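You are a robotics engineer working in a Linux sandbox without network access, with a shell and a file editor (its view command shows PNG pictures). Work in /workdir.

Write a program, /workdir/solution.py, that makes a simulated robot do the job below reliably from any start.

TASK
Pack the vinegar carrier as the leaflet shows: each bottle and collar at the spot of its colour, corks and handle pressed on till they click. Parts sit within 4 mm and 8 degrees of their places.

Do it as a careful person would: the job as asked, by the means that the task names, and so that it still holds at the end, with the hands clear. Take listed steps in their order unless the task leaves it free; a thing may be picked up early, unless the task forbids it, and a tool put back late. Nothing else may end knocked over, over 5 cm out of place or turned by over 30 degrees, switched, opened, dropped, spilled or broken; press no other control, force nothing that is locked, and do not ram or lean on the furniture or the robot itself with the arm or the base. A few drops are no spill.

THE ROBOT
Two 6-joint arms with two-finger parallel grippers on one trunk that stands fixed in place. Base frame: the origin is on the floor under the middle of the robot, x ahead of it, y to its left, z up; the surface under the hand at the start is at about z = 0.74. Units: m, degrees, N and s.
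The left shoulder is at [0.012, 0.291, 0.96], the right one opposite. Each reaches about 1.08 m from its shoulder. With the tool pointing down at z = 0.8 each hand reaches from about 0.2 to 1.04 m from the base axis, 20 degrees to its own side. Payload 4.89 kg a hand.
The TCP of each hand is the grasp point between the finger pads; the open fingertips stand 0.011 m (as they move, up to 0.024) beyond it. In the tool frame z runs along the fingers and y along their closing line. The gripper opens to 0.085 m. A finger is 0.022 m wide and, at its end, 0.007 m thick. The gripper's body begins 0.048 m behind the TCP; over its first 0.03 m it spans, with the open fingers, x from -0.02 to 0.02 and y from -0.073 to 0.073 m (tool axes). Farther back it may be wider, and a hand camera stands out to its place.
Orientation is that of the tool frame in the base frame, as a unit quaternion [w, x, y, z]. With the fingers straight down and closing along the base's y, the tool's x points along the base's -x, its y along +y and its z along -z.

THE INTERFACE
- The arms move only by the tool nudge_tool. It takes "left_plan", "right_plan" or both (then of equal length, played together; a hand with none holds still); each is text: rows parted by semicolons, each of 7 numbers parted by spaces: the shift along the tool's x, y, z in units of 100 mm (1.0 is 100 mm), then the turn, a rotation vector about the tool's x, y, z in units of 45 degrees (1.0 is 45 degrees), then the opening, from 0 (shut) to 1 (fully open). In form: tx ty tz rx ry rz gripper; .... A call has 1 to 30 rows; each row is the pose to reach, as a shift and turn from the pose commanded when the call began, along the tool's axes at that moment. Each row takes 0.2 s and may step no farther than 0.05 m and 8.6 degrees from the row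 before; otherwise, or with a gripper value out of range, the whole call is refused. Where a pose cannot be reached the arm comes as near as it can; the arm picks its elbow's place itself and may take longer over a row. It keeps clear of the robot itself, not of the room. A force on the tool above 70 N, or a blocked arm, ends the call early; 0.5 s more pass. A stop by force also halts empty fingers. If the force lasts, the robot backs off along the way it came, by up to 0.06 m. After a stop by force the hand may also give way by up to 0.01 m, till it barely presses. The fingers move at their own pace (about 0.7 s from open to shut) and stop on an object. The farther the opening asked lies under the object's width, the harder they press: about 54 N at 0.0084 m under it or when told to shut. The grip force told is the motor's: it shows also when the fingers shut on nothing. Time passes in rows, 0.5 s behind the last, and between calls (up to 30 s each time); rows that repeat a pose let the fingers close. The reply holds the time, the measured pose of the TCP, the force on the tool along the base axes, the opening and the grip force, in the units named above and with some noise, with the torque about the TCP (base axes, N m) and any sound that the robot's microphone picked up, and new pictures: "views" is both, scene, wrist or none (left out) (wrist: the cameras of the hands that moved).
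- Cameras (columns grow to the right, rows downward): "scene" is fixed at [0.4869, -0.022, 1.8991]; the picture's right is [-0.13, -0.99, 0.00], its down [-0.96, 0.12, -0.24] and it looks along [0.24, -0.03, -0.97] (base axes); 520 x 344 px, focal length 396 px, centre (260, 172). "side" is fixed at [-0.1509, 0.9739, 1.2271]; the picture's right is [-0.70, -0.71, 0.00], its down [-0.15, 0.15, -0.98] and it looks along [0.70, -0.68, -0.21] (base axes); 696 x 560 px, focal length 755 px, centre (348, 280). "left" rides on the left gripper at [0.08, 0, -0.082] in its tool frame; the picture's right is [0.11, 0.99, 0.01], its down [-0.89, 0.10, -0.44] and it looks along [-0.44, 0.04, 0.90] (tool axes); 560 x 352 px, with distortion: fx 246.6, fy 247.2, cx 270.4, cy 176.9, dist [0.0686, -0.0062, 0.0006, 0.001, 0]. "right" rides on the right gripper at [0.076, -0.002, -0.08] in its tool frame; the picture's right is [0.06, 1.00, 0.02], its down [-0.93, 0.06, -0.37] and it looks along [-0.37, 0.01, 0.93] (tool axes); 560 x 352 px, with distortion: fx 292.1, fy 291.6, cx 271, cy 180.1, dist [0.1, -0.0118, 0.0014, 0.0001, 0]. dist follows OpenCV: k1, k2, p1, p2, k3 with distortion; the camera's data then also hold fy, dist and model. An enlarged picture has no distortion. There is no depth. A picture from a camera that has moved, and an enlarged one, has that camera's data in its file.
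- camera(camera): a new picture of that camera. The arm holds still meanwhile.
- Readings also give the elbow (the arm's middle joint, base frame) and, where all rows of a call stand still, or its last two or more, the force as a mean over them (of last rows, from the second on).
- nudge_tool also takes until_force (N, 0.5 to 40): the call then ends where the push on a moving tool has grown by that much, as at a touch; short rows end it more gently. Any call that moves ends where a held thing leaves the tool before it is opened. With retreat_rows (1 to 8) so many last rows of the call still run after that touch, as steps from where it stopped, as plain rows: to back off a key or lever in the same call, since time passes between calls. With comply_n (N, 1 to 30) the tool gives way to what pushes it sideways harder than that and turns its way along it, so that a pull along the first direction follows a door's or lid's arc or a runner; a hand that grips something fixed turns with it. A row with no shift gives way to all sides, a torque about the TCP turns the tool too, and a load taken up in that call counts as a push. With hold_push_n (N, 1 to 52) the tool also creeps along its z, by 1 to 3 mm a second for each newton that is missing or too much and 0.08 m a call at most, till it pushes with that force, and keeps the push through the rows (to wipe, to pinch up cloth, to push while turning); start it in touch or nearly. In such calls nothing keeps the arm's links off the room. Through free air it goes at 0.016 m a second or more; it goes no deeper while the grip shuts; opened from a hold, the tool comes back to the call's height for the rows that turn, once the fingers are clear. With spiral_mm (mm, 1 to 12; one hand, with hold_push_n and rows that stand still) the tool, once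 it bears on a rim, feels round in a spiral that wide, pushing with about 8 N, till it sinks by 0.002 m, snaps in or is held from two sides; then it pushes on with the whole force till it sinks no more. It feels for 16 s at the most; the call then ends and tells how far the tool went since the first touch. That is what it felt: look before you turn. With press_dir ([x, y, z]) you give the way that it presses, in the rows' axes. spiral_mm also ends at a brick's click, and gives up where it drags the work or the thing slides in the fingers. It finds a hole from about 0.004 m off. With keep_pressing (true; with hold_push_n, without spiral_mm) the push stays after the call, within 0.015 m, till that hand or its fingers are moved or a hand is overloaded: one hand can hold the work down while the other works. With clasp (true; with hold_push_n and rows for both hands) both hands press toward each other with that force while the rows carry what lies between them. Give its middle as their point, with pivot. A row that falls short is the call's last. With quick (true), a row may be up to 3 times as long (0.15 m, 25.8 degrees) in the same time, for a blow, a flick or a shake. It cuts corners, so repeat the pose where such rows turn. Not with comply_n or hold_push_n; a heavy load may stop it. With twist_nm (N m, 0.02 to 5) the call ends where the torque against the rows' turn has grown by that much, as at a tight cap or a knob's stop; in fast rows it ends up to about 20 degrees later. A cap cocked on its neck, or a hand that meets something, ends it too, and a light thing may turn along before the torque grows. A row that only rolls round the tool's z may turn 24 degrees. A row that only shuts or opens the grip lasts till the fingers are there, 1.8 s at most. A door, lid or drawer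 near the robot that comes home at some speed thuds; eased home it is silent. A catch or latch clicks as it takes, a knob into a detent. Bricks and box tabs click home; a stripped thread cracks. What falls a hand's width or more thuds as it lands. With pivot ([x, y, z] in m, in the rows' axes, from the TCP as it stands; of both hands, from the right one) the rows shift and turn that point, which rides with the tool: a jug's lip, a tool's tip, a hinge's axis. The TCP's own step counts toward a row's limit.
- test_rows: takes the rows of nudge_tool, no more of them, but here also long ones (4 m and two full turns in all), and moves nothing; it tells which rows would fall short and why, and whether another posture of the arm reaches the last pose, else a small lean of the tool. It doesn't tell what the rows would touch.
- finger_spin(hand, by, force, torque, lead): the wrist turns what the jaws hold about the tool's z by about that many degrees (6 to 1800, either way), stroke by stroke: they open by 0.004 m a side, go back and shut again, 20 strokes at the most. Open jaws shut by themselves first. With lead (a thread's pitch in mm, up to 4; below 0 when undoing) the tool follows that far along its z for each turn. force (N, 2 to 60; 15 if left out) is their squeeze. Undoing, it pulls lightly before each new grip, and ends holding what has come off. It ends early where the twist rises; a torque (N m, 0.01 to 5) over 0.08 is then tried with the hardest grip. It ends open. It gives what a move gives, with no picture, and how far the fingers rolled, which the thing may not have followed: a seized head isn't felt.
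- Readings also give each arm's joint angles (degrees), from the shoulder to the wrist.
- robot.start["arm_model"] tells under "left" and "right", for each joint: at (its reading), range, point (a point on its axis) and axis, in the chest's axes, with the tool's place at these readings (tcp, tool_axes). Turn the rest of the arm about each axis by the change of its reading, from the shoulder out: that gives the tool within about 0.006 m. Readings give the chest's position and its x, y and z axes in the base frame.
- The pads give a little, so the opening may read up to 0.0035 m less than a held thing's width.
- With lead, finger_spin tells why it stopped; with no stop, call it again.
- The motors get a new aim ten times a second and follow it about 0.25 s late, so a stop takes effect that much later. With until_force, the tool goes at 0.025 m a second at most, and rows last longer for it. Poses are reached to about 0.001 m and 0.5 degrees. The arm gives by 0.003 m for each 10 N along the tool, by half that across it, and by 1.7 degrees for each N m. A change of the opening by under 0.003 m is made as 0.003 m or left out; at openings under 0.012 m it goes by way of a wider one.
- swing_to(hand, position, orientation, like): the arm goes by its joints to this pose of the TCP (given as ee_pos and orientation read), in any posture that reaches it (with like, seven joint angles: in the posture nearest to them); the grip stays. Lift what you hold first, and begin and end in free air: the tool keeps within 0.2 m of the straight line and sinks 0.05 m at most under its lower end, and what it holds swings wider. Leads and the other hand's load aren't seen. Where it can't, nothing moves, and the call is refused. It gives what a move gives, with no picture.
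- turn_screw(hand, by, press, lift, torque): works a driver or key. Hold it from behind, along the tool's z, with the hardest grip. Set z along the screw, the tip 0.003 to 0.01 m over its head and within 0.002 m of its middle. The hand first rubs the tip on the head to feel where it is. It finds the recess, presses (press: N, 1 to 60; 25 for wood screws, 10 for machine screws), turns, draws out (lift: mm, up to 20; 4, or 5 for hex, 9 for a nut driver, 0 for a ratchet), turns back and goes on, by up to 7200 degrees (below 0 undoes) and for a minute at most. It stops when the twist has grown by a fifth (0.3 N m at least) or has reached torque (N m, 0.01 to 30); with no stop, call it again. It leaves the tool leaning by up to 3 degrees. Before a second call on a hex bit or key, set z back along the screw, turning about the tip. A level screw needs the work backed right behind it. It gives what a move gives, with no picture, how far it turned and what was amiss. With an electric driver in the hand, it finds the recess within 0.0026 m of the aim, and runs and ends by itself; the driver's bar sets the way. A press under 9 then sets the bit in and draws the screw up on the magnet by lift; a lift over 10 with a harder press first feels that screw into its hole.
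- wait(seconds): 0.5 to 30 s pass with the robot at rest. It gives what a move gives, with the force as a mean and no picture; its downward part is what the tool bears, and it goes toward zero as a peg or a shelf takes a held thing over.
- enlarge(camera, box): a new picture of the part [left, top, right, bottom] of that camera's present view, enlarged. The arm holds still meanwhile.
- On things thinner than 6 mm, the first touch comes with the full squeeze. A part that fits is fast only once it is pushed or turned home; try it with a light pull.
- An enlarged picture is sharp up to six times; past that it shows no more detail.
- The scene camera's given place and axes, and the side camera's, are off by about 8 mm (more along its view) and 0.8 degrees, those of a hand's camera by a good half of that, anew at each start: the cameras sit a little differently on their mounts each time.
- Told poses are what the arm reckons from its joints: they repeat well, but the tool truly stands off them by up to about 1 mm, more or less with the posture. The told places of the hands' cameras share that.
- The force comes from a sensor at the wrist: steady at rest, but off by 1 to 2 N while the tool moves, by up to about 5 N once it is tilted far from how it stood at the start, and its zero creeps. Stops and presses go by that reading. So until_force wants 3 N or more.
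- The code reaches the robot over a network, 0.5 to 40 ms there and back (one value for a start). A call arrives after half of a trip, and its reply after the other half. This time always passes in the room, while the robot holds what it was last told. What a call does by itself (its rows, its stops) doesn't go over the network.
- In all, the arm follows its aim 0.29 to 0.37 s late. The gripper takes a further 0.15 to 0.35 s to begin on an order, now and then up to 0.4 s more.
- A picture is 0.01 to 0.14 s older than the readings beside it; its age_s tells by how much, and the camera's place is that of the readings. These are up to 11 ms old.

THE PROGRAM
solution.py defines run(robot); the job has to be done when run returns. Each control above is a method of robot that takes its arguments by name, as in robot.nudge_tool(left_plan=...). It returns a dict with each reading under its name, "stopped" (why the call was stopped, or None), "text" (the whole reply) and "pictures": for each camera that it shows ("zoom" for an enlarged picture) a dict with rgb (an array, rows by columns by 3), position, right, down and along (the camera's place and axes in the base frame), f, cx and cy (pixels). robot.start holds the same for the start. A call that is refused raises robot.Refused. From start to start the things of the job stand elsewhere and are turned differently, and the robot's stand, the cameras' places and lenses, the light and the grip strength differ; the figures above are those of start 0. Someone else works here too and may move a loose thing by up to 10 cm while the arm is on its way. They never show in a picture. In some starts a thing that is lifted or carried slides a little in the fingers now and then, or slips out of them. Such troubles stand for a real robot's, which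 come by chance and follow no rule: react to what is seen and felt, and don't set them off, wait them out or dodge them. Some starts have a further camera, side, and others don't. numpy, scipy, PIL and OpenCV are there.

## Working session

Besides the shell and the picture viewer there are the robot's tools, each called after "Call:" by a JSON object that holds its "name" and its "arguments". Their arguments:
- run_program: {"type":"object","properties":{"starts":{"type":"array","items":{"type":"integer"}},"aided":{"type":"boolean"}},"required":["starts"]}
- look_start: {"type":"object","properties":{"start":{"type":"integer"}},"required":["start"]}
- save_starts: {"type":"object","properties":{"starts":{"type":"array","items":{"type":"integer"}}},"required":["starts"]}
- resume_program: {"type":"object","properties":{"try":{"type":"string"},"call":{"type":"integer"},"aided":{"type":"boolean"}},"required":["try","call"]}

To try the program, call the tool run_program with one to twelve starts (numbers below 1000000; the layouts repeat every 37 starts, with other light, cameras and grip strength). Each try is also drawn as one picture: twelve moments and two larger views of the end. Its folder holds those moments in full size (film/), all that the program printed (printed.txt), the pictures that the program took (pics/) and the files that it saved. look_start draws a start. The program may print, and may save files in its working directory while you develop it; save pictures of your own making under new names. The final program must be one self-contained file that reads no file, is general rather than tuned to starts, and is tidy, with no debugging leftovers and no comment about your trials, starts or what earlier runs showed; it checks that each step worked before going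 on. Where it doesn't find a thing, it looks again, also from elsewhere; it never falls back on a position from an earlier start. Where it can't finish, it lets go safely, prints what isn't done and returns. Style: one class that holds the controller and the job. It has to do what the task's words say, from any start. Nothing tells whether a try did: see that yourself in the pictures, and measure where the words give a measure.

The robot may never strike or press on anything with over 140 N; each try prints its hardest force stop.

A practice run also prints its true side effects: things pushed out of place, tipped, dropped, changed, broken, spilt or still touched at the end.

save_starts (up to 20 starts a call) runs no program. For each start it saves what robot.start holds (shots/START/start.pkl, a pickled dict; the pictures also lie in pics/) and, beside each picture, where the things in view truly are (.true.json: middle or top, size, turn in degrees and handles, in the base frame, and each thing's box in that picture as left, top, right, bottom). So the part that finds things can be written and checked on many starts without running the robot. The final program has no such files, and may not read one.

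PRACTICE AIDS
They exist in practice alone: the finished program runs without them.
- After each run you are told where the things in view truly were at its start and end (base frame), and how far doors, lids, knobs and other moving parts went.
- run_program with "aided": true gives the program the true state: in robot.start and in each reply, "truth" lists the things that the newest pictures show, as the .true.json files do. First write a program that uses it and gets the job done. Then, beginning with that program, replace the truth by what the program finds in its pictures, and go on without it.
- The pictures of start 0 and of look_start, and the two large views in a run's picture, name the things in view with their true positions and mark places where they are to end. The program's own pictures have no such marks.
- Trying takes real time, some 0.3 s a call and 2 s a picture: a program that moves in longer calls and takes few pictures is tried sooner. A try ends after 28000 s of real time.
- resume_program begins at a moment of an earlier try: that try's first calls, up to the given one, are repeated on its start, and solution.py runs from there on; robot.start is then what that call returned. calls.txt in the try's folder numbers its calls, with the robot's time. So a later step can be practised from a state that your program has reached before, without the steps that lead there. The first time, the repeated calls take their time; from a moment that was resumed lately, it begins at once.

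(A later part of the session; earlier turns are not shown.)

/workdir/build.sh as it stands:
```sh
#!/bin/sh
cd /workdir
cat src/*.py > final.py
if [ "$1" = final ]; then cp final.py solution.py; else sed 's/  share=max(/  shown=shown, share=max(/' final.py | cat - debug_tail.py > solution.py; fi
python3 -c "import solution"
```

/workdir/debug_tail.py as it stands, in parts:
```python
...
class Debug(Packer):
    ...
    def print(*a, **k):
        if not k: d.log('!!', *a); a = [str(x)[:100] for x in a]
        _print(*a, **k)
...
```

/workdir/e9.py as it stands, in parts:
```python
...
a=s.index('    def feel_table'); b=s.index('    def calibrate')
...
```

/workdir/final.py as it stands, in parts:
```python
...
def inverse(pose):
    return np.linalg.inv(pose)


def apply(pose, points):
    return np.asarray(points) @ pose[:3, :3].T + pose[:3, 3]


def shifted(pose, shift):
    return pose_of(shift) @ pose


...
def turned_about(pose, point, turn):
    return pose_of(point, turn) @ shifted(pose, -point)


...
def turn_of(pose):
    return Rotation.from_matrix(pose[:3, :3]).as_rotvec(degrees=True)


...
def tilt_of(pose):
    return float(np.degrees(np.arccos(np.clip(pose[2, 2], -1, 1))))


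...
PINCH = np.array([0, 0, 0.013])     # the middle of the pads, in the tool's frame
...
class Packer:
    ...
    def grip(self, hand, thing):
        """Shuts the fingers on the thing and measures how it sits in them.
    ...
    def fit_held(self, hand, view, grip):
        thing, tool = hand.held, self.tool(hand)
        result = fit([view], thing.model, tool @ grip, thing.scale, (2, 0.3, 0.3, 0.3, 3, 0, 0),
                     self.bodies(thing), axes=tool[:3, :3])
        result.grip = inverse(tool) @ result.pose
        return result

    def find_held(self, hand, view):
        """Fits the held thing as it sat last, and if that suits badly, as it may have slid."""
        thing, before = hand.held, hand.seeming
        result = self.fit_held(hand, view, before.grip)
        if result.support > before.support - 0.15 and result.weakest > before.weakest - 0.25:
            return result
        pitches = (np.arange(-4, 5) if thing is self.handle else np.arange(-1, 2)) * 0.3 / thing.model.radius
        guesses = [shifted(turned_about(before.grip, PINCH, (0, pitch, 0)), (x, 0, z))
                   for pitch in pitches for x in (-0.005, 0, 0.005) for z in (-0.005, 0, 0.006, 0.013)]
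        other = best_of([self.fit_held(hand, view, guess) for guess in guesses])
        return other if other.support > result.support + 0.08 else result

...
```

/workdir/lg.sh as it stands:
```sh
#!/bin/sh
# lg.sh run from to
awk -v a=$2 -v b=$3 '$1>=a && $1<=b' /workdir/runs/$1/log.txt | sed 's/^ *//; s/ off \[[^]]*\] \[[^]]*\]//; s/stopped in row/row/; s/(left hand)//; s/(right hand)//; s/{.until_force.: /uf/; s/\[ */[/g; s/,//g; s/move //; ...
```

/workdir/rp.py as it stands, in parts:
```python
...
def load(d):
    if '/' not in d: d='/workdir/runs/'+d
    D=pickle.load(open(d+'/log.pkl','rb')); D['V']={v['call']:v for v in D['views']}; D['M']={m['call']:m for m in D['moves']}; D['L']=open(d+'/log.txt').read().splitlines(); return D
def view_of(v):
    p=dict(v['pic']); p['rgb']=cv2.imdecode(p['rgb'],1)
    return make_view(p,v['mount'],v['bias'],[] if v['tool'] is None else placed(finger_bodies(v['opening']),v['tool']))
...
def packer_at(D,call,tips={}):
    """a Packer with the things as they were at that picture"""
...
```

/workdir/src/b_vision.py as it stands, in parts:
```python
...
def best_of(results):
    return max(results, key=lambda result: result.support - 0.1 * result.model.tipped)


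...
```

Call:
{"name": "run_program", "arguments": {"starts": [128,129], "aided": true}}

```text
start 128: the program ran to its end; ended at 508 s after 382 calls; force stops 0; side effects: none; picture: runs/027_start128/film.png
truly, at the start (base frame, m): bottle carrier middle [0.62, 0.042, 0.851], turned 14.0 degrees; raspberry vinegar bottle middle [0.766, 0.263, 0.826], turned 179.0 degrees; red neck collar middle [0.67, -0.313, 0.748], turned 57.0 degrees; tarragon vinegar bottle middle [0.718, 0.425, 0.826], turned -30.0 degrees; green neck collar middle [0.819, -0.148, 0.748], turned -103.0 degrees; honey vinegar bottle middle [0.638, 0.232, 0.826], turned 75.0 degrees; yellow neck collar middle [0.779, -0.205, 0.748], turned -44.0 degrees; cork stopper middle [0.781, 0.026, 0.754], turned 154.0 degrees; cork stopper middle [0.744, -0.374, 0.754], turned 41.0 degrees; cork stopper middle [0.521, -0.137, 0.754], turned 29.0 degrees; oak handle middle [0.893, -0.06, 0.748], turned 79.0 degrees
truly, at the end (base frame, m): bottle carrier middle [0.621, 0.043, 0.851], turned 14.0 degrees; raspberry vinegar bottle middle [0.56, 0.027, 0.834], turned 15.0 degrees; red neck collar middle [0.56, 0.027, 0.89], turned 71.0 degrees; tarragon vinegar bottle middle [0.622, 0.044, 0.834], turned 13.0 degrees; green neck collar middle [0.622, 0.044, 0.89], turned -98.0 degrees; honey vinegar bottle middle [0.681, 0.059, 0.834], turned 16.0 degrees; yellow neck collar middle [0.68, 0.059, 0.89], turned -31.0 degrees; cork stopper middle [0.622, 0.044, 0.919], turned 144.0 degrees; cork stopper middle [0.56, 0.027, 0.919], turned 60.0 degrees; cork stopper middle [0.681, 0.059, 0.919], turned 29.0 degrees; oak handle middle [0.621, 0.043, 0.954], turned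 14.0 degrees
The carrier is packed.
off 1.0/1 1.5/-1 0.7/2 1.1 1.6 1.5 0.9 1.4 0.6 0.6
calls 382 clock 508.1 cpu 22

start 129: the program ran to its end; ended at 541 s after 408 calls; force stops 0; side effects: none; picture: runs/027_start129/film.png
truly, at the start (base frame, m): bottle carrier middle [0.801, 0.036, 0.85], turned 121.0 degrees; raspberry vinegar bottle middle [0.949, 0.281, 0.825], turned -144.0 degrees; red neck collar middle [0.857, -0.175, 0.745], turned -161.0 degrees; tarragon vinegar bottle middle [0.932, 0.193, 0.825], turned 79.0 degrees; green neck collar middle [0.831, -0.378, 0.745], turned -11.0 degrees; honey vinegar bottle middle [0.774, 0.219, 0.825], turned -57.0 degrees; yellow neck collar middle [0.67, -0.364, 0.745], turned -85.0 degrees; cork stopper middle [0.771, -0.117, 0.751], turned -90.0 degrees; cork stopper middle [0.986, -0.242, 0.751], turned 115.0 degrees; cork stopper middle [0.633, -0.152, 0.751], turned -134.0 degrees; oak handle middle [0.92, -0.246, 0.745], turned -96.0 degrees
truly, at the end (base frame, m): bottle carrier middle [0.727, 0.067, 0.85], turned 133.0 degrees; raspberry vinegar bottle middle [0.772, 0.021, 0.833], turned 134.0 degrees; red neck collar middle [0.772, 0.021, 0.891], turned 145.0 degrees; tarragon vinegar bottle middle [0.726, 0.066, 0.833], turned 132.0 degrees; green neck collar middle [0.726, 0.066, 0.891], turned -52.0 degrees; honey vinegar bottle middle [0.683, 0.113, 0.833], turned 134.0 degrees; yellow neck collar middle [0.683, 0.113, 0.891], turned -122.0 degrees; cork stopper middle [0.683, 0.113, 0.92], turned 163.0 degrees; cork stopper middle [0.772, 0.021, 0.92], turned 62.0 degrees; cork stopper middle [0.726, 0.066, 0.92], turned 164.0 degrees; oak handle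 middle [0.727, 0.067, 0.956], turned 133.0 degrees
The carrier is packed.
off 1.2/1 1.4/-1 0.4/1 1.2 1.4 0.5 T3 1.3 1.5 0.6 0.9
calls 408 clock 540.8 cpu 26 carrier bottle
```

Call:
{"name": "run_program", "arguments": {"starts": [78], "aided": true}}

```text
start 78: the program ran to its end; ended at 546 s after 393 calls; force stops 0; side effects: none; picture: runs/028_start78/film.png
truly, at the start (base frame, m): bottle carrier middle [0.696, 0.085, 0.851], turned -74.0 degrees; raspberry vinegar bottle middle [0.804, 0.423, 0.827], turned 34.0 degrees; red neck collar middle [0.691, -0.23, 0.751], turned 141.0 degrees; tarragon vinegar bottle middle [0.784, 0.283, 0.827], turned -24.0 degrees; green neck collar middle [0.851, 0.045, 0.751], turned -60.0 degrees; honey vinegar bottle middle [0.631, 0.436, 0.827], turned 46.0 degrees; yellow neck collar middle [0.807, -0.278, 0.751], turned -145.0 degrees; cork stopper middle [0.783, -0.177, 0.757], turned 78.0 degrees; cork stopper middle [0.924, 0.171, 0.757], turned -24.0 degrees; cork stopper middle [0.613, 0.061, 0.757], turned 139.0 degrees; oak handle middle [0.885, -0.119, 0.751], turned -78.0 degrees
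truly, at the end (base frame, m): bottle carrier middle [0.696, 0.085, 0.851], turned -74.0 degrees; raspberry vinegar bottle middle [0.681, 0.143, 0.835], turned -73.0 degrees; red neck collar middle [0.681, 0.143, 0.889], turned 151.0 degrees; tarragon vinegar bottle middle [0.698, 0.085, 0.835], turned -75.0 degrees; green neck collar middle [0.698, 0.085, 0.889], turned -116.0 degrees; honey vinegar bottle middle [0.714, 0.027, 0.835], turned -79.0 degrees; yellow neck collar middle [0.714, 0.027, 0.889], turned -38.0 degrees; cork stopper middle [0.681, 0.143, 0.916], turned 172.0 degrees; cork stopper middle [0.714, 0.027, 0.916], turned -87.0 degrees; cork stopper middle [0.698, 0.085, 0.916], turned 84.0 degrees; oak handle middle [0.696, 0.085, 0.95], turned 106.0 degrees
Setback: stopped in row 5 (left hand): the held thing left the tool; the commanded pose is now the m
The carrier is packed.
off 1.3/1 2.0/-1 1.7/-5 1.4 2.0 1.7 1.4 2.0 1.7 0.2
calls 393 clock 545.5 cpu 24
```

```bash
cd /workdir && ./lg.sh 028_start78 330 400 | grep -n -E "handle|!!|\*\*|snap|click" | cut -c1-170 | tail -24
```

```text
29:359 l 8 [714. 26. 953.1] F [-4.6 0.5 52.5] op 0.0/0.0 g 78.9 {'hold_push_n': 52} snap 
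31:360 == pack handle
35:364 M right handle True sup 0.99/0.97 sh 1.00 [885.2 -120. 743.1] d [-1.3 -0. ] err [0.2 -1. -0.1] tilt 0 yaw -0.0
38:368 M right handle True sup 0.95/0.86 sh 0.85 [884.9 -120.1 743.1] d [-0.3 -0.1] err [-0.1 -1.1 -0.1] tilt 0 yaw 0.0
42:372 took handle sup 0.76/0.67 sh 0.62 [-28.1 0.3 19.3] d [0.7 0.3 0.1] raw [0. 0. 0.] -0.0 err [-0.3 -0.2 -0.1] tilt 0 yaw 0.3
46:376 grip handle sup 0.81/0.75 sh 0.61 [-28.1 0.3 19.3] d [0. 0. 0.] raw [-0.3 0.1 0. ] -1.2 err [0. -1. 0.2] tilt 0 yaw 0.0
55:385 M right handle True sup 0.85/0.66 sh 1.00 [696.4 85.3 941.3] d [-0.1 0.5] err [0.4 0.3 -2. ] tilt 0 yaw -0.2
59:389 r 8 [696. 85.3 981.2] F [-5.6 -4.5 50.8] op 0.0/0.0 g 79.0 {'hold_push_n': 52} snap 
63:392 !! The carrier is packed.
64:393 !! calls 393 clock 545.5 cpu 24
```

```bash
cd /workdir && cat rp.py && ./lg.sh 023_start78 340 420 | grep -E "took handle|grip handle" | cut -c1-190
```

```text
"""offline replay helpers"""
import pickle,glob,re
exec(open('/workdir/final.py').read())
np.set_printoptions(precision=2,suppress=True,linewidth=200)
def runs(tag): return sorted(glob.glob(f'/workdir/runs/{tag}_start*'),key=lambda d:int(d.split('start')[1]))
def load(d):
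    if '/' not in d: d='/workdir/runs/'+d
    D=pickle.load(open(d+'/log.pkl','rb')); D['V']={v['call']:v for v in D['views']}; D['M']={m['call']:m for m in D['moves']}; D['L']=open(d+'/log.txt').read().splitlines(); return D
def view_of(v):
    p=dict(v['pic']); p['rgb']=cv2.imdecode(p['rgb'],1)
    return make_view(p,v['mount'],v['bias'],[] if v['tool'] is None else placed(finger_bodies(v['opening']),v['tool']))
def things_of(v):
    T=[]
    for n,p,s,k,se in v['things']:
        t=make_thing(n.split()[-1], n.split()[0] if ' ' in n else None); t.pose,t.scale,t.known,t.seated=p,s,k,se; T.append(t)
    return T
def packer_at(D,call,tips={}):
    """a Packer with the things as they were at that picture"""
    st=pickle.load(open('/workdir/shots/0/start.pkl','rb'))
    P=Packer(SimpleNamespace(start=st,Refused=KeyError)); v=D['V'][call]; P.table=v['table']
    for t,(n,p,s,k,se) in zip(P.things,v['things']): t.pose,t.scale,t.known,t.seated=p,s,k,se
    first=[w for w in D['views'] if all(t[1] is not None for t in w['things'])][0]
    P.on_table+=[t[1][:3,3] for t in first['things'][2:]]
    for h in P.hands:
        h.calibrated=True; m=[m for m in D['moves'] if m['hand']==h.name and m['call']<=call]
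        if m: h.aim=m[-1]['goal']
    P.order=COLOURS; P.front=1
    return P
343 took handle sup 0.89/0.85 sh 0.62 [-27.4 0.5 18.9] d [0.3 0.5 -0. ] raw [0. 0. 0.] 0.0 err [0.1 -0.7 -0. ] tilt 0 yaw 0.1
347 grip handle sup 0.71/0.66 sh 0.68 [-28.8 0.7 30.9] d [-1.4 0.3 11.9] raw [-1.3 0.3 12. ] 10.7 err [-1.7 3.2 7.1] tilt 17 yaw 0.6
```

```bash
cd /workdir && cat > w1.py <<'E'
from rp import *
import time
D=load('023_start78'); a,b=D['V'][343],D['V'][347]
P=packer_at(D,347); h=[h for h in P.hands if h.name==a['cam']][0]; h.held=P.handle
P.tool=lambda hand:a['tool']; h.seeming=P.fit_held(h,view_of(a),b['grip']); print('before',h.seeming.support,h.seeming.weakest)
P.tool=lambda hand:b['tool']; vb=view_of(b); t=time.time(); r=P.find_held(h,vb)
T=[x for x in b['truth'] if 'handle' in x['name']][0]
def show(r): print('sup %.2f/%.2f sh %.2f'%(r.support,r.weakest,r.share),'pitch',turn_of(r.grip@inverse(h.seeming.grip)),'tilt %.1f'%tilt_of(r.pose),'err',(apply(r.pose,r.model.middle*r.scale)-T['centre'])*1000)
show(r); print(time.time()-t, T.get('tilt'))
for p in np.arange(-8,9)*2.75:
    rs=[P.fit_held(h,vb,shifted(turned_about(h.seeming.grip,PINCH,(0,p,0)),(x,0,z))) for x in (-.005,0,.005) for z in (-.005,0,.006,.013)]
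    print('%.1f'%p,end=' '); show(best_of(rs))
E
python3 w1.py
```

```text
before 0.8902439024390244 0.8537521289635116
sup 0.72/0.67 sh 0.68 pitch [-0.51 10.6  -0.05] tilt 11.1 err [-1.85  3.32  7.18]
1.632655143737793 17
-22.0 sup 0.61/0.47 sh 0.52 pitch [ 0.07 -9.39 -0.01] tilt 8.9 err [-2.39  7.14 34.64]
-19.2 sup 0.61/0.47 sh 0.53 pitch [ 0.03 -8.61 -0.01] tilt 8.2 err [-2.44  7.23 33.28]
-16.5 sup 0.65/0.52 sh 0.53 pitch [ 0.05 -7.67 -0.01] tilt 7.2 err [-2.58  7.28 31.9 ]
-13.8 sup 0.65/0.52 sh 0.53 pitch [ 0.04 -6.84 -0.  ] tilt 6.4 err [-2.56  7.35 30.52]
-11.0 sup 0.64/0.50 sh 0.57 pitch [ 0.03 -2.73 -0.  ] tilt 2.3 err [-2.62  7.3  24.14]
-8.2 sup 0.64/0.55 sh 0.64 pitch [ 0.01  8.07 -0.  ] tilt 8.5 err [-2.11  4.58  9.6 ]
-5.5 sup 0.71/0.65 sh 0.65 pitch [-0.15  9.49  0.01] tilt 9.9 err [-1.93  3.93  8.14]
-2.8 sup 0.70/0.64 sh 0.68 pitch [-0.24 10.65  0.01] tilt 11.1 err [-1.74  3.4   6.76]
0.0 sup 0.71/0.65 sh 0.71 pitch [-0.2  11.58 -0.  ] tilt 12.0 err [-1.55  2.97  5.51]
2.8 sup 0.69/0.64 sh 0.73 pitch [-0.01 12.28 -0.  ] tilt 12.7 err [-1.35  2.65  4.37]
5.5 sup 0.70/0.64 sh 0.75 pitch [ 0.26 13.05  0.01] tilt 13.5 err [-1.1   2.31  3.16]
8.2 sup 0.73/0.67 sh 0.65 pitch [-0.53  9.73 -0.04] tilt 10.2 err [-1.99  3.71  8.42]
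11.0 sup 0.72/0.67 sh 0.68 pitch [-0.51 10.62 -0.05] tilt 11.1 err [-1.84  3.31  7.17]
13.8 sup 0.75/0.70 sh 1.00 pitch [ 1.16 15.04  0.14] tilt 15.5 err [-0.23  1.36 -0.5 ]
16.5 sup 0.94/0.91 sh 1.00 pitch [ 1.39 15.95  0.2 ] tilt 16.4 err [ 0.09  0.91 -1.85]
19.2 sup 0.64/0.50 sh 1.00 pitch [ 0.76 18.    0.13] tilt 18.5 err [ 0.23 -0.6  -3.23]
22.0 sup 0.77/0.69 sh 1.00 pitch [ 1.03 17.24  0.2 ] tilt 17.7 err [ 0.36 -0.59  1.8 ]
```

```bash
cd /workdir && sed -i 's/np.arange(-4, 5) if thing is self.handle/np.arange(-8, 9) if thing is self.handle/' src/e_job.py && ./build.sh final && python3 w1.py | head -3 && cmp final.py solution.py && grep -n -i -E "open\(|pickle|truth|debug|imwrite|print\(" solution.py; awk 'length>120' solution.py | wc -l; md5sum solution.py
```

```text
before 0.8902439024390244 0.8537521289635116
sup 0.94/0.91 sh 1.00 pitch [ 1.4  15.95  0.2 ] tilt 16.4 err [ 0.09  0.91 -1.85]
3.2535452842712402 17
1713:                print(f"Setback: {trouble}")
1743:            print(f"Not done: {', '.join(left)}." if left else "The carrier is packed.")
0
59a9c2925c23dc5248ae5124a4486fc7  solution.py
```

Call:
{"name": "run_program", "arguments": {"starts": [20,21,22,23,24,25,26,27,28,29,30,31], "aided": false}}

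```text
start 20: the program ran to its end; ended at 539 s after 400 calls; force stops 0; side effects: none; picture: runs/029_start20/film.png
truly, at the start (base frame, m): bottle carrier middle [0.867, -0.016, 0.857], turned -173.0 degrees; raspberry vinegar bottle middle [0.77, 0.167, 0.832], turned 162.0 degrees; red neck collar middle [0.758, -0.324, 0.753], turned 172.0 degrees; tarragon vinegar bottle middle [1.008, 0.029, 0.832], turned -99.0 degrees; green neck collar middle [0.796, -0.454, 0.753], turned -128.0 degrees; honey vinegar bottle middle [0.869, 0.239, 0.832], turned -129.0 degrees; yellow neck collar middle [0.726, -0.175, 0.753], turned 141.0 degrees; cork stopper middle [0.922, -0.383, 0.759], turned 35.0 degrees; cork stopper middle [0.681, -0.422, 0.759], turned -70.0 degrees; cork stopper middle [0.919, -0.196, 0.759], turned -66.0 degrees; oak handle middle [0.848, -0.253, 0.753], turned -108.0 degrees
truly, at the end (base frame, m): bottle carrier middle [0.717, -0.016, 0.857], turned -173.0 degrees; raspberry vinegar bottle middle [0.78, -0.009, 0.84], turned -174.0 degrees; red neck collar middle [0.78, -0.009, 0.897], turned -177.0 degrees; tarragon vinegar bottle middle [0.718, -0.015, 0.84], turned -170.0 degrees; green neck collar middle [0.718, -0.016, 0.897], turned -106.0 degrees; honey vinegar bottle middle [0.655, -0.023, 0.84], turned -173.0 degrees; yellow neck collar middle [0.655, -0.023, 0.897], turned 63.0 degrees; cork stopper middle [0.655, -0.023, 0.926], turned 47.0 degrees; cork stopper middle [0.78, -0.009, 0.926], turned -48.0 degrees; cork stopper middle [0.718, -0.015, 0.926], turned -44.0 degrees; oak handle middle [0.717, -0.016, 0.961], turned 7.0 degrees
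Setback: stopped in row 4 (right hand): the held thing left the tool; the commanded pose is now the measured one
The carrier is packed.

start 21: the program ran to its end; ended at 545 s after 395 calls; force stops 0; side effects: none; picture: runs/029_start21/film.png
truly, at the start (base frame, m): bottle carrier middle [0.693, 0.155, 0.849], turned -84.0 degrees; raspberry vinegar bottle middle [0.537, 0.226, 0.826], turned 107.0 degrees; red neck collar middle [0.704, -0.027, 0.751], turned -127.0 degrees; tarragon vinegar bottle middle [0.859, 0.373, 0.826], turned 60.0 degrees; green neck collar middle [0.703, -0.144, 0.751], turned -163.0 degrees; honey vinegar bottle middle [0.708, 0.512, 0.826], turned 11.0 degrees; yellow neck collar middle [0.747, -0.052, 0.751], turned 3.0 degrees; cork stopper middle [0.462, -0.146, 0.756], turned -112.0 degrees; cork stopper middle [0.572, 0.094, 0.756], turned -78.0 degrees; cork stopper middle [0.719, -0.241, 0.756], turned 23.0 degrees; oak handle middle [0.825, -0.07, 0.751], turned -94.0 degrees
truly, at the end (base frame, m): bottle carrier middle [0.679, 0.125, 0.849], turned -60.0 degrees; raspberry vinegar bottle middle [0.65, 0.177, 0.833], turned -60.0 degrees; red neck collar middle [0.65, 0.177, 0.887], turned 39.0 degrees; tarragon vinegar bottle middle [0.679, 0.126, 0.833], turned -61.0 degrees; green neck collar middle [0.679, 0.126, 0.887], turned -47.0 degrees; honey vinegar bottle middle [0.709, 0.073, 0.833], turned -61.0 degrees; yellow neck collar middle [0.709, 0.073, 0.887], turned -57.0 degrees; cork stopper middle [0.709, 0.073, 0.915], turned 168.0 degrees; cork stopper middle [0.679, 0.126, 0.915], turned -118.0 degrees; cork stopper middle [0.65, 0.177, 0.915], turned 138.0 degrees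; oak handle middle [0.679, 0.125, 0.948], turned -61.0 degrees
The carrier is packed.

start 22: the program ran to its end; ended at 577 s after 420 calls; force stops 0; side effects: none; picture: runs/029_start22/film.png
truly, at the start (base frame, m): bottle carrier middle [0.852, 0.222, 0.862], turned 155.0 degrees; raspberry vinegar bottle middle [0.923, 0.311, 0.836], turned -168.0 degrees; red neck collar middle [0.835, -0.166, 0.752], turned -104.0 degrees; tarragon vinegar bottle middle [0.724, 0.366, 0.836], turned -67.0 degrees; green neck collar middle [0.964, -0.216, 0.752], turned -173.0 degrees; honey vinegar bottle middle [0.878, 0.459, 0.836], turned 101.0 degrees; yellow neck collar middle [0.841, -0.01, 0.752], turned 145.0 degrees; cork stopper middle [0.604, -0.201, 0.758], turned 116.0 degrees; cork stopper middle [0.743, -0.05, 0.758], turned -114.0 degrees; cork stopper middle [0.884, 0.043, 0.758], turned 156.0 degrees; oak handle middle [0.95, -0.028, 0.752], turned -86.0 degrees
truly, at the end (base frame, m): bottle carrier middle [0.657, 0.132, 0.862], turned 155.0 degrees; raspberry vinegar bottle middle [0.717, 0.103, 0.844], turned 154.0 degrees; red neck collar middle [0.716, 0.103, 0.904], turned -130.0 degrees; tarragon vinegar bottle middle [0.656, 0.132, 0.844], turned 152.0 degrees; green neck collar middle [0.656, 0.132, 0.904], turned 156.0 degrees; honey vinegar bottle middle [0.596, 0.16, 0.844], turned 155.0 degrees; yellow neck collar middle [0.597, 0.16, 0.904], turned 100.0 degrees; cork stopper middle [0.717, 0.103, 0.935], turned 81.0 degrees; cork stopper middle [0.596, 0.16, 0.935], turned -115.0 degrees; cork stopper middle [0.656, 0.132, 0.935], turned 145.0 degrees; oak handle middle [0.657, 0.132, 0.972],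 turned -25.0 degrees
Setback: stopped in row 6 (right hand): the held thing left the tool; the commanded pose is now the measured one
The carrier is packed.

start 23: the program ran to its end; ended at 525 s after 384 calls; force stops 0; side effects: none; picture: runs/029_start23/film.png
truly, at the start (base frame, m): bottle carrier middle [0.856, 0.181, 0.847], turned -152.0 degrees; raspberry vinegar bottle middle [0.845, 0.43, 0.823], turned -91.0 degrees; red neck collar middle [0.902, -0.24, 0.744], turned 106.0 degrees; tarragon vinegar bottle middle [0.817, 0.312, 0.823], turned -51.0 degrees; green neck collar middle [0.716, -0.123, 0.744], turned 92.0 degrees; honey vinegar bottle middle [0.737, 0.298, 0.823], turned -53.0 degrees; yellow neck collar middle [0.754, -0.026, 0.744], turned 78.0 degrees; cork stopper middle [0.613, 0.039, 0.75], turned 38.0 degrees; cork stopper middle [0.689, -0.333, 0.75], turned 138.0 degrees; cork stopper middle [1.008, -0.007, 0.75], turned -85.0 degrees; oak handle middle [0.927, -0.061, 0.744], turned -89.0 degrees
truly, at the end (base frame, m): bottle carrier middle [0.602, 0.137, 0.847], turned -164.0 degrees; raspberry vinegar bottle middle [0.661, 0.155, 0.831], turned -163.0 degrees; red neck collar middle [0.661, 0.155, 0.887], turned 118.0 degrees; tarragon vinegar bottle middle [0.602, 0.137, 0.831], turned -165.0 degrees; green neck collar middle [0.602, 0.137, 0.887], turned 116.0 degrees; honey vinegar bottle middle [0.541, 0.12, 0.831], turned -163.0 degrees; yellow neck collar middle [0.541, 0.12, 0.887], turned 6.0 degrees; cork stopper middle [0.602, 0.137, 0.916], turned -11.0 degrees; cork stopper middle [0.541, 0.12, 0.916], turned 160.0 degrees; cork stopper middle [0.661, 0.155, 0.916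], turned -83.0 degrees; oak handle middle [0.602, 0.137, 0.951], turned -164.0 degrees
The carrier is packed.

start 24: the program ran to its end; ended at 523 s after 396 calls; force stops 0; side effects: none; picture: runs/029_start24/film.png
truly, at the start (base frame, m): bottle carrier middle [0.654, 0.113, 0.86], turned 3.0 degrees; raspberry vinegar bottle middle [0.641, 0.206, 0.834], turned -84.0 degrees; red neck collar middle [0.483, -0.263, 0.753], turned -44.0 degrees; tarragon vinegar bottle middle [0.577, 0.393, 0.834], turned 81.0 degrees; green neck collar middle [0.662, -0.045, 0.753], turned -9.0 degrees; honey vinegar bottle middle [0.87, 0.276, 0.834], turned -45.0 degrees; yellow neck collar middle [0.541, -0.061, 0.753], turned -12.0 degrees; cork stopper middle [0.816, 0.029, 0.76], turned -30.0 degrees; cork stopper middle [0.535, 0.175, 0.76], turned -84.0 degrees; cork stopper middle [0.54, -0.013, 0.76], turned 111.0 degrees; oak handle middle [0.787, -0.127, 0.753], turned -90.0 degrees
truly, at the end (base frame, m): bottle carrier middle [0.655, 0.113, 0.86], turned 3.0 degrees; raspberry vinegar bottle middle [0.59, 0.109, 0.843], turned 2.0 degrees; red neck collar middle [0.59, 0.109, 0.9], turned -47.0 degrees; tarragon vinegar bottle middle [0.655, 0.113, 0.843], turned 2.0 degrees; green neck collar middle [0.655, 0.113, 0.9], turned -47.0 degrees; honey vinegar bottle middle [0.72, 0.116, 0.843], turned 2.0 degrees; yellow neck collar middle [0.72, 0.116, 0.9], turned -95.0 degrees; cork stopper middle [0.72, 0.116, 0.93], turned -42.0 degrees; cork stopper middle [0.655, 0.113, 0.93], turned -61.0 degrees; cork stopper middle [0.59, 0.109, 0.93], turned 84.0 degrees; oak handle middle [0.655, 0.113, 0.966], turned -177.0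 degrees
Setback: the green collar has left the fingers
The carrier is packed.

start 25: the program ran to its end; ended at 555 s after 391 calls; force stops 0; side effects: none; picture: runs/029_start25/film.png
truly, at the start (base frame, m): bottle carrier middle [0.781, 0.121, 0.852], turned -177.0 degrees; raspberry vinegar bottle middle [0.802, 0.261, 0.825], turned -166.0 degrees; red neck collar middle [0.783, -0.224, 0.741], turned -22.0 degrees; tarragon vinegar bottle middle [0.728, 0.419, 0.825], turned 38.0 degrees; green neck collar middle [0.751, -0.307, 0.741], turned -115.0 degrees; honey vinegar bottle middle [0.564, 0.356, 0.825], turned -154.0 degrees; yellow neck collar middle [0.794, -0.059, 0.741], turned 131.0 degrees; cork stopper middle [1.015, 0.148, 0.748], turned 40.0 degrees; cork stopper middle [0.567, 0.119, 0.748], turned 111.0 degrees; cork stopper middle [0.646, 0.019, 0.748], turned -171.0 degrees; oak handle middle [0.871, -0.078, 0.741], turned 105.0 degrees
truly, at the end (base frame, m): bottle carrier middle [0.692, 0.121, 0.852], turned 133.0 degrees; raspberry vinegar bottle middle [0.738, 0.072, 0.834], turned 134.0 degrees; red neck collar middle [0.738, 0.072, 0.894], turned -73.0 degrees; tarragon vinegar bottle middle [0.692, 0.119, 0.834], turned 132.0 degrees; green neck collar middle [0.692, 0.12, 0.894], turned -161.0 degrees; honey vinegar bottle middle [0.648, 0.171, 0.834], turned 134.0 degrees; yellow neck collar middle [0.648, 0.171, 0.894], turned 70.0 degrees; cork stopper middle [0.738, 0.072, 0.925], turned -1.0 degrees; cork stopper middle [0.692, 0.119, 0.925], turned 59.0 degrees; cork stopper middle [0.648, 0.171, 0.925], turned 112.0 degrees; oak handle middle [0.692, 0.121, 0.963], turned 133.0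 degrees
Setback: the red bottle is not where it was
The carrier is packed.

start 26: the program ran to its end; ended at 592 s after 428 calls; force stops 0; side effects: none; picture: runs/029_start26/film.png
truly, at the start (base frame, m): bottle carrier middle [0.779, 0.166, 0.852], turned 169.0 degrees; raspberry vinegar bottle middle [0.743, 0.479, 0.826], turned 61.0 degrees; red neck collar middle [0.806, -0.189, 0.746], turned -94.0 degrees; tarragon vinegar bottle middle [0.638, 0.279, 0.826], turned -105.0 degrees; green neck collar middle [0.699, 0.061, 0.746], turned 166.0 degrees; honey vinegar bottle middle [0.789, 0.308, 0.826], turned -166.0 degrees; yellow neck collar middle [0.756, -0.209, 0.746], turned 157.0 degrees; cork stopper middle [0.468, -0.136, 0.752], turned 83.0 degrees; cork stopper middle [0.864, -0.214, 0.752], turned -91.0 degrees; cork stopper middle [0.573, 0.029, 0.752], turned 145.0 degrees; oak handle middle [0.842, -0.008, 0.746], turned -60.0 degrees
truly, at the end (base frame, m): bottle carrier middle [0.599, 0.152, 0.852], turned -179.0 degrees; raspberry vinegar bottle middle [0.663, 0.152, 0.835], turned -178.0 degrees; red neck collar middle [0.663, 0.152, 0.892], turned -98.0 degrees; tarragon vinegar bottle middle [0.598, 0.152, 0.835], turned -179.0 degrees; green neck collar middle [0.598, 0.152, 0.892], turned -70.0 degrees; honey vinegar bottle middle [0.535, 0.151, 0.835], turned -179.0 degrees; yellow neck collar middle [0.535, 0.151, 0.892], turned 154.0 degrees; cork stopper middle [0.663, 0.152, 0.921], turned 98.0 degrees; cork stopper middle [0.535, 0.151, 0.921], turned -96.0 degrees; cork stopper middle [0.598, 0.152, 0.921], turned 116.0 degrees; oak handle middle [0.599, 0.152, 0.958], turned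 1.0 degrees
Setback: stopped in row 9 (right hand): the held thing left the tool; the commanded pose is now the measured one
The carrier is packed.

start 27: the program ran to its end; ended at 523 s after 390 calls; force stops 0; side effects: none; picture: runs/029_start27/film.png
truly, at the start (base frame, m): bottle carrier middle [0.671, 0.125, 0.847], turned -149.0 degrees; raspberry vinegar bottle middle [0.886, 0.331, 0.824], turned 76.0 degrees; red neck collar middle [0.788, -0.281, 0.75], turned -108.0 degrees; tarragon vinegar bottle middle [0.842, 0.153, 0.824], turned -134.0 degrees; green neck collar middle [0.627, -0.04, 0.75], turned 19.0 degrees; honey vinegar bottle middle [0.525, 0.071, 0.824], turned -128.0 degrees; yellow neck collar middle [0.699, -0.271, 0.75], turned -83.0 degrees; cork stopper middle [0.527, -0.124, 0.755], turned 78.0 degrees; cork stopper middle [0.83, 0.073, 0.755], turned -108.0 degrees; cork stopper middle [0.541, -0.057, 0.755], turned -139.0 degrees; oak handle middle [0.771, -0.144, 0.75], turned -103.0 degrees; leaflet middle [0.991, -0.188, 0.883], turned -92.0 degrees
truly, at the end (base frame, m): bottle carrier middle [0.657, 0.049, 0.847], turned -149.0 degrees; raspberry vinegar bottle middle [0.709, 0.079, 0.832], turned -150.0 degrees; red neck collar middle [0.709, 0.079, 0.885], turned -62.0 degrees; tarragon vinegar bottle middle [0.657, 0.049, 0.832], turned -149.0 degrees; green neck collar middle [0.657, 0.049, 0.885], turned -78.0 degrees; honey vinegar bottle middle [0.606, 0.018, 0.832], turned -146.0 degrees; yellow neck collar middle [0.606, 0.018, 0.885], turned -52.0 degrees; cork stopper middle [0.657, 0.049, 0.912], turned 90.0 degrees; cork stopper middle [0.606, 0.018, 0.912], turned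 -27.0 degrees; cork stopper middle [0.709, 0.079, 0.912], turned -97.0 degrees; oak handle middle [0.657, 0.049, 0.945], turned -148.0 degrees
The carrier is packed.

start 28: the program ran to its end; ended at 567 s after 417 calls; force stops 0; side effects: none; picture: runs/029_start28/film.png
truly, at the start (base frame, m): bottle carrier middle [0.688, 0.229, 0.843], turned -70.0 degrees; raspberry vinegar bottle middle [0.825, 0.431, 0.82], turned 54.0 degrees; red neck collar middle [0.712, -0.094, 0.747], turned -52.0 degrees; tarragon vinegar bottle middle [0.578, 0.439, 0.82], turned 45.0 degrees; green neck collar middle [0.533, -0.002, 0.747], turned -70.0 degrees; honey vinegar bottle middle [0.694, 0.508, 0.82], turned 32.0 degrees; yellow neck collar middle [0.673, 0.068, 0.747], turned 56.0 degrees; cork stopper middle [0.571, 0.283, 0.753], turned -126.0 degrees; cork stopper middle [0.514, 0.191, 0.753], turned 73.0 degrees; cork stopper middle [0.808, 0.126, 0.753], turned 41.0 degrees; oak handle middle [0.764, -0.05, 0.747], turned -95.0 degrees
truly, at the end (base frame, m): bottle carrier middle [0.598, 0.138, 0.843], turned -94.0 degrees; raspberry vinegar bottle middle [0.604, 0.197, 0.827], turned -95.0 degrees; red neck collar middle [0.604, 0.197, 0.879], turned 44.0 degrees; tarragon vinegar bottle middle [0.599, 0.139, 0.827], turned -94.0 degrees; green neck collar middle [0.6, 0.139, 0.879], turned 7.0 degrees; honey vinegar bottle middle [0.595, 0.08, 0.827], turned -94.0 degrees; yellow neck collar middle [0.595, 0.08, 0.879], turned 120.0 degrees; cork stopper middle [0.599, 0.139, 0.906], turned 77.0 degrees; cork stopper middle [0.604, 0.197, 0.906], turned 13.0 degrees; cork stopper middle [0.595, 0.08, 0.906], turned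 -44.0 degrees; oak handle middle [0.598, 0.138, 0.938], turned -94.0 degrees
The carrier is packed.

start 29: the program ran to its end; ended at 554 s after 416 calls; force stops 0; side effects: none; picture: runs/029_start29/film.png
truly, at the start (base frame, m): bottle carrier middle [0.677, 0.233, 0.833], turned -144.0 degrees; raspberry vinegar bottle middle [0.7, 0.402, 0.81], turned -56.0 degrees; red neck collar middle [0.67, -0.088, 0.738], turned 144.0 degrees; tarragon vinegar bottle middle [0.687, 0.61, 0.81], turned 42.0 degrees; green neck collar middle [0.722, -0.19, 0.738], turned 120.0 degrees; honey vinegar bottle middle [0.52, 0.319, 0.81], turned -54.0 degrees; yellow neck collar middle [0.719, 0.003, 0.738], turned 111.0 degrees; cork stopper middle [0.596, -0.232, 0.743], turned 87.0 degrees; cork stopper middle [0.535, 0.01, 0.743], turned 72.0 degrees; cork stopper middle [0.455, -0.083, 0.743], turned 43.0 degrees; oak handle middle [0.782, -0.028, 0.738], turned -97.0 degrees
truly, at the end (base frame, m): bottle carrier middle [0.558, 0.173, 0.833], turned -145.0 degrees; raspberry vinegar bottle middle [0.606, 0.206, 0.817], turned -145.0 degrees; red neck collar middle [0.606, 0.206, 0.869], turned 174.0 degrees; tarragon vinegar bottle middle [0.557, 0.172, 0.817], turned -144.0 degrees; green neck collar middle [0.557, 0.172, 0.869], turned 145.0 degrees; honey vinegar bottle middle [0.511, 0.14, 0.817], turned -137.0 degrees; yellow neck collar middle [0.511, 0.14, 0.869], turned -171.0 degrees; cork stopper middle [0.606, 0.206, 0.895], turned 117.0 degrees; cork stopper middle [0.557, 0.172, 0.895], turned 137.0 degrees; cork stopper middle [0.511, 0.14, 0.895], turned 53.0 degrees; oak handle middle [0.558, 0.173, 0.928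], turned -145.0 degrees
Setback: the yellow collar has left the fingers
The carrier is packed.

start 30: the program ran to its end; ended at 550 s after 402 calls; force stops 0; side effects: none; picture: runs/029_start30/film.png
truly, at the start (base frame, m): bottle carrier middle [0.647, 0.091, 0.844], turned 27.0 degrees; raspberry vinegar bottle middle [0.692, 0.436, 0.819], turned 160.0 degrees; red neck collar middle [0.856, -0.262, 0.739], turned 4.0 degrees; tarragon vinegar bottle middle [0.601, 0.241, 0.819], turned 100.0 degrees; green neck collar middle [0.628, -0.081, 0.739], turned 65.0 degrees; honey vinegar bottle middle [0.74, 0.28, 0.819], turned 21.0 degrees; yellow neck collar middle [0.782, -0.208, 0.739], turned -79.0 degrees; cork stopper middle [0.713, -0.072, 0.746], turned 19.0 degrees; cork stopper middle [0.71, -0.228, 0.746], turned 143.0 degrees; cork stopper middle [0.9, 0.072, 0.745], turned -174.0 degrees; oak handle middle [0.818, -0.034, 0.739], turned -80.0 degrees
truly, at the end (base frame, m): bottle carrier middle [0.647, 0.091, 0.844], turned 27.0 degrees; raspberry vinegar bottle middle [0.59, 0.062, 0.827], turned 23.0 degrees; red neck collar middle [0.59, 0.062, 0.884], turned 34.0 degrees; tarragon vinegar bottle middle [0.648, 0.091, 0.827], turned 25.0 degrees; green neck collar middle [0.648, 0.091, 0.884], turned 103.0 degrees; honey vinegar bottle middle [0.704, 0.12, 0.827], turned 27.0 degrees; yellow neck collar middle [0.704, 0.12, 0.884], turned -59.0 degrees; cork stopper middle [0.59, 0.062, 0.913], turned -4.0 degrees; cork stopper middle [0.704, 0.12, 0.913], turned -164.0 degrees; cork stopper middle [0.648, 0.091, 0.913], turned -132.0 degrees; oak handle middle [0.647, 0.091, 0.948], turned -153.0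 degrees
Setback: the carrier is not where it was seen
Setback: the carrier is not where it was seen
The carrier is packed.

start 31: the program ran to its end; ended at 514 s after 391 calls; force stops 0; side effects: none; picture: runs/029_start31/film.png
truly, at the start (base frame, m): bottle carrier middle [0.742, 0.208, 0.849], turned 107.0 degrees; raspberry vinegar bottle middle [0.584, 0.44, 0.824], turned 176.0 degrees; red neck collar middle [0.688, -0.038, 0.745], turned -80.0 degrees; tarragon vinegar bottle middle [0.532, 0.374, 0.824], turned -135.0 degrees; green neck collar middle [0.756, -0.068, 0.745], turned -130.0 degrees; honey vinegar bottle middle [0.81, 0.421, 0.824], turned -82.0 degrees; yellow neck collar middle [0.66, -0.212, 0.745], turned -170.0 degrees; cork stopper middle [0.903, 0.201, 0.751], turned -20.0 degrees; cork stopper middle [0.57, -0.133, 0.751], turned -98.0 degrees; cork stopper middle [0.532, 0.138, 0.751], turned 170.0 degrees; oak handle middle [0.876, 0.015, 0.745], turned -84.0 degrees
truly, at the end (base frame, m): bottle carrier middle [0.639, 0.162, 0.849], turned 119.0 degrees; raspberry vinegar bottle middle [0.671, 0.108, 0.833], turned 117.0 degrees; red neck collar middle [0.671, 0.108, 0.889], turned 38.0 degrees; tarragon vinegar bottle middle [0.64, 0.163, 0.833], turned 121.0 degrees; green neck collar middle [0.64, 0.163, 0.889], turned -25.0 degrees; honey vinegar bottle middle [0.609, 0.217, 0.833], turned 117.0 degrees; yellow neck collar middle [0.609, 0.217, 0.889], turned -54.0 degrees; cork stopper middle [0.609, 0.217, 0.918], turned -75.0 degrees; cork stopper middle [0.671, 0.108, 0.918], turned 3.0 degrees; cork stopper middle [0.64, 0.163, 0.918], turned 125.0 degrees; oak handle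 middle [0.639, 0.162, 0.953], turned -60.0 degrees
Setback: stopped in row 5 (left hand): the held thing left the tool; the commanded pose is now the measured one
The carrier is packed.
```

View /workdir/runs/029_start25/film.png

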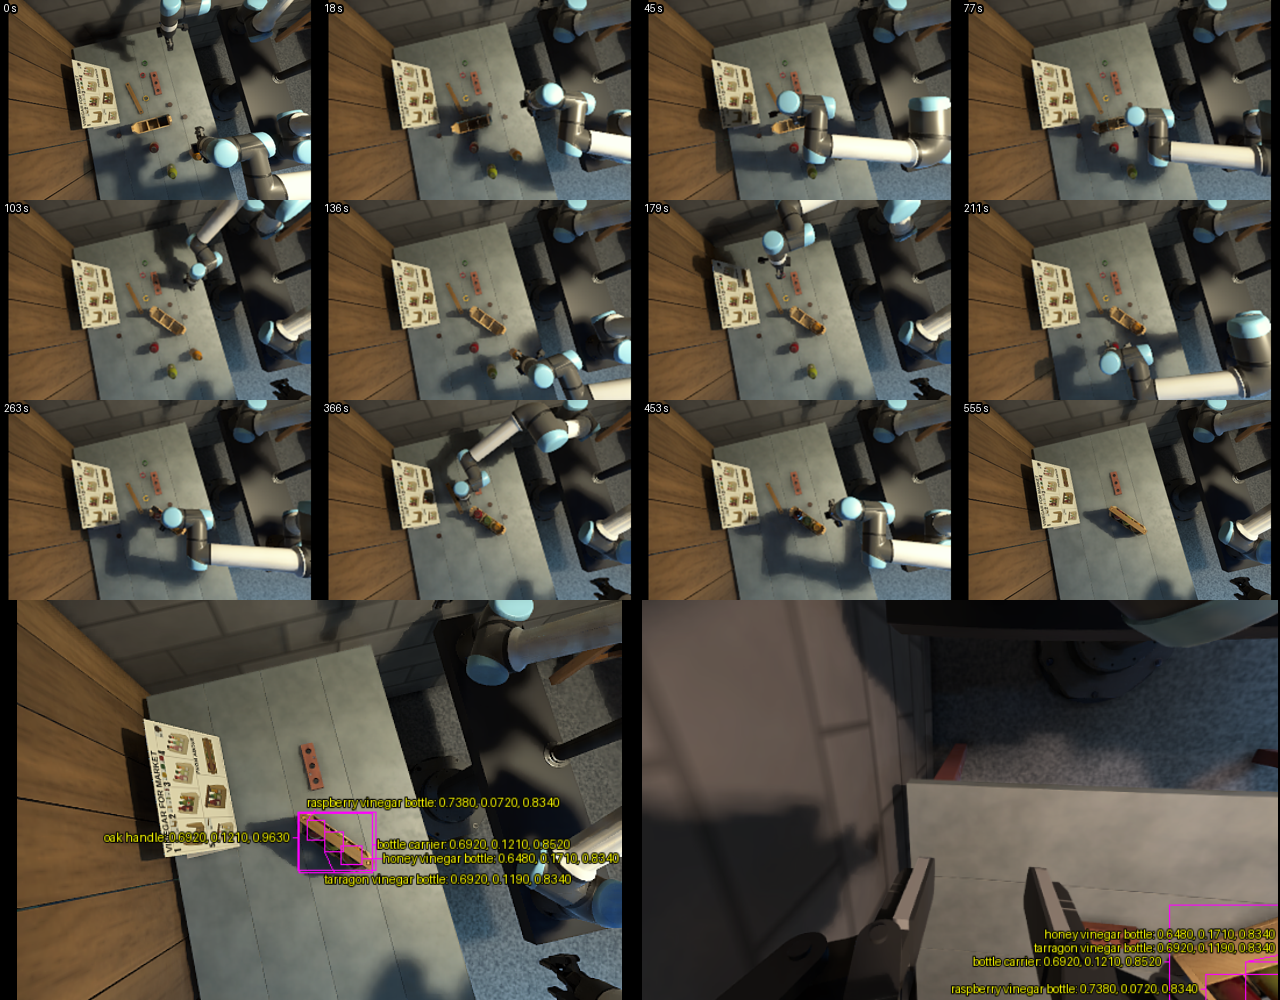

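```bash
cd /workdir && cp solution.py v/solution_029.py && ls runs/029_start30 runs/029_start30/pics | head -50 && head -c 1500 runs/029_start30/calls.txt; for d in runs/029_start*; do echo $d $(grep -c -i snap $d/calls.txt); done
```

```text
runs/029_start30:
calls.txt
film
film.png
pics
printed.txt
solution.py

runs/029_start30/pics:
000_left.json
000_left.png
000_right.json
000_right.png
000_scene.json
000_scene.png
000_side.json
000_side.png
004_scene.json
004_scene.png
005_zoom.json
005_zoom.png
006_zoom.json
006_zoom.png
007_zoom.json
007_zoom.png
008_zoom.json
008_zoom.png
009_zoom.json
009_zoom.png
010_zoom.json
010_zoom.png
011_zoom.json
011_zoom.png
012_zoom.json
012_zoom.png
014_zoom.json
014_zoom.png
015_zoom.json
015_zoom.png
016_zoom.json
016_zoom.png
017_zoom.json
017_zoom.png
018_zoom.json
018_zoom.png
032_zoom.json
032_zoom.png
035_scene.json
035_scene.png
036_zoom.json
1 3.1 s nudge_tool
2 5.2 s nudge_tool
3 5.2 s camera
4 6.0 s enlarge
5 7.0 s enlarge
6 7.8 s enlarge
7 8.1 s enlarge
8 8.4 s enlarge
9 9.1 s enlarge
10 9.9 s enlarge
11 10.4 s enlarge
12 10.8 s enlarge
13 11.2 s enlarge
14 11.6 s enlarge
15 12.3 s enlarge
16 12.7 s enlarge
17 17.6 s nudge_tool
18 20.3 s nudge_tool
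19 25.2 s nudge_tool
20 27.5 s nudge_tool
21 30.1 s nudge_tool
22 32.0 s nudge_tool
23 36.9 s nudge_tool
24 39.2 s nudge_tool
25 41.6 s nudge_tool
26 41.6 s enlarge
27 45.2 s nudge_tool
28 45.2 s camera
29 46.0 s enlarge
30 50.0 s nudge_tool
31 51.9 s nudge_tool
32 56.1 s nudge_tool
33 58.2 s nudge_tool
34 60.8 s nudge_tool
35 62.7 s nudge_tool
36 66.8 s nudge_tool
37 68.9 s nudge_tool
38 71.3 s nudge_tool
39 71.3 s enlarge
40 74.9 s nudge_tool
41 74.9 s camera
42 75.7 s enlarge
43 79.7 s nudge_tool
44 81.6 s nudge_tool
45 85.8 s nudge_tool
46 87.9 s nudge_tool
47 90.5 s nudge_tool
48 92.4 s nudge_tool
49 96.7 s nudge_tool
50 98.8 s nudge_tool
51 101.2 s nudge_tool
52 101.2 s enlarge
53 102.2 s nudge_tool
54 106.1 s nudge_tool
55 106.1 s enlarge
56 109.1 s nudge_tool
57 109.2 s enlarge
58 110.2 s nudge_tool
59 113.3 s nudge_tool
60 113.3 s enlarge
61 116.4 s nudge_tool
62 116.4 s enlarge
63 120.7 s nudge_tool
64 123.5 s nudge_tool
65 125.3 s nudge_tool
66 129.6 s nudge_tool
67 131.6 s nudge_tool
68 133.5 s nudge_tool
69 133.5 s enlarge
70 134.4 s nudge_tool
71 139.5 s nudge_tool
72 139.5 s enlarge
73 142.0 s nudge_tool
74 142.0 s enlarge
75 143.1 s nudge_tool
76 146runs/029_start20 0
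runs/029_start21 0
runs/029_start22 0
runs/029_start23 0
runs/029_start24 0
runs/029_start25 0
runs/029_start26 0
runs/029_start27 0
runs/029_start28 0
runs/029_start29 0
runs/029_start30 0
runs/029_start31 0
```

```bash
cd /workdir && ./build.sh && ls runs/029_start30/pics | grep png | sed -n 19,30p | tr '\n' ' '
```

```text
032_zoom.png 035_scene.png 036_zoom.png 049_zoom.png 052_scene.png 053_zoom.png 066_zoom.png 070_zoom.png 073_zoom.png 076_zoom.png 079_zoom.png 088_zoom.png 
```

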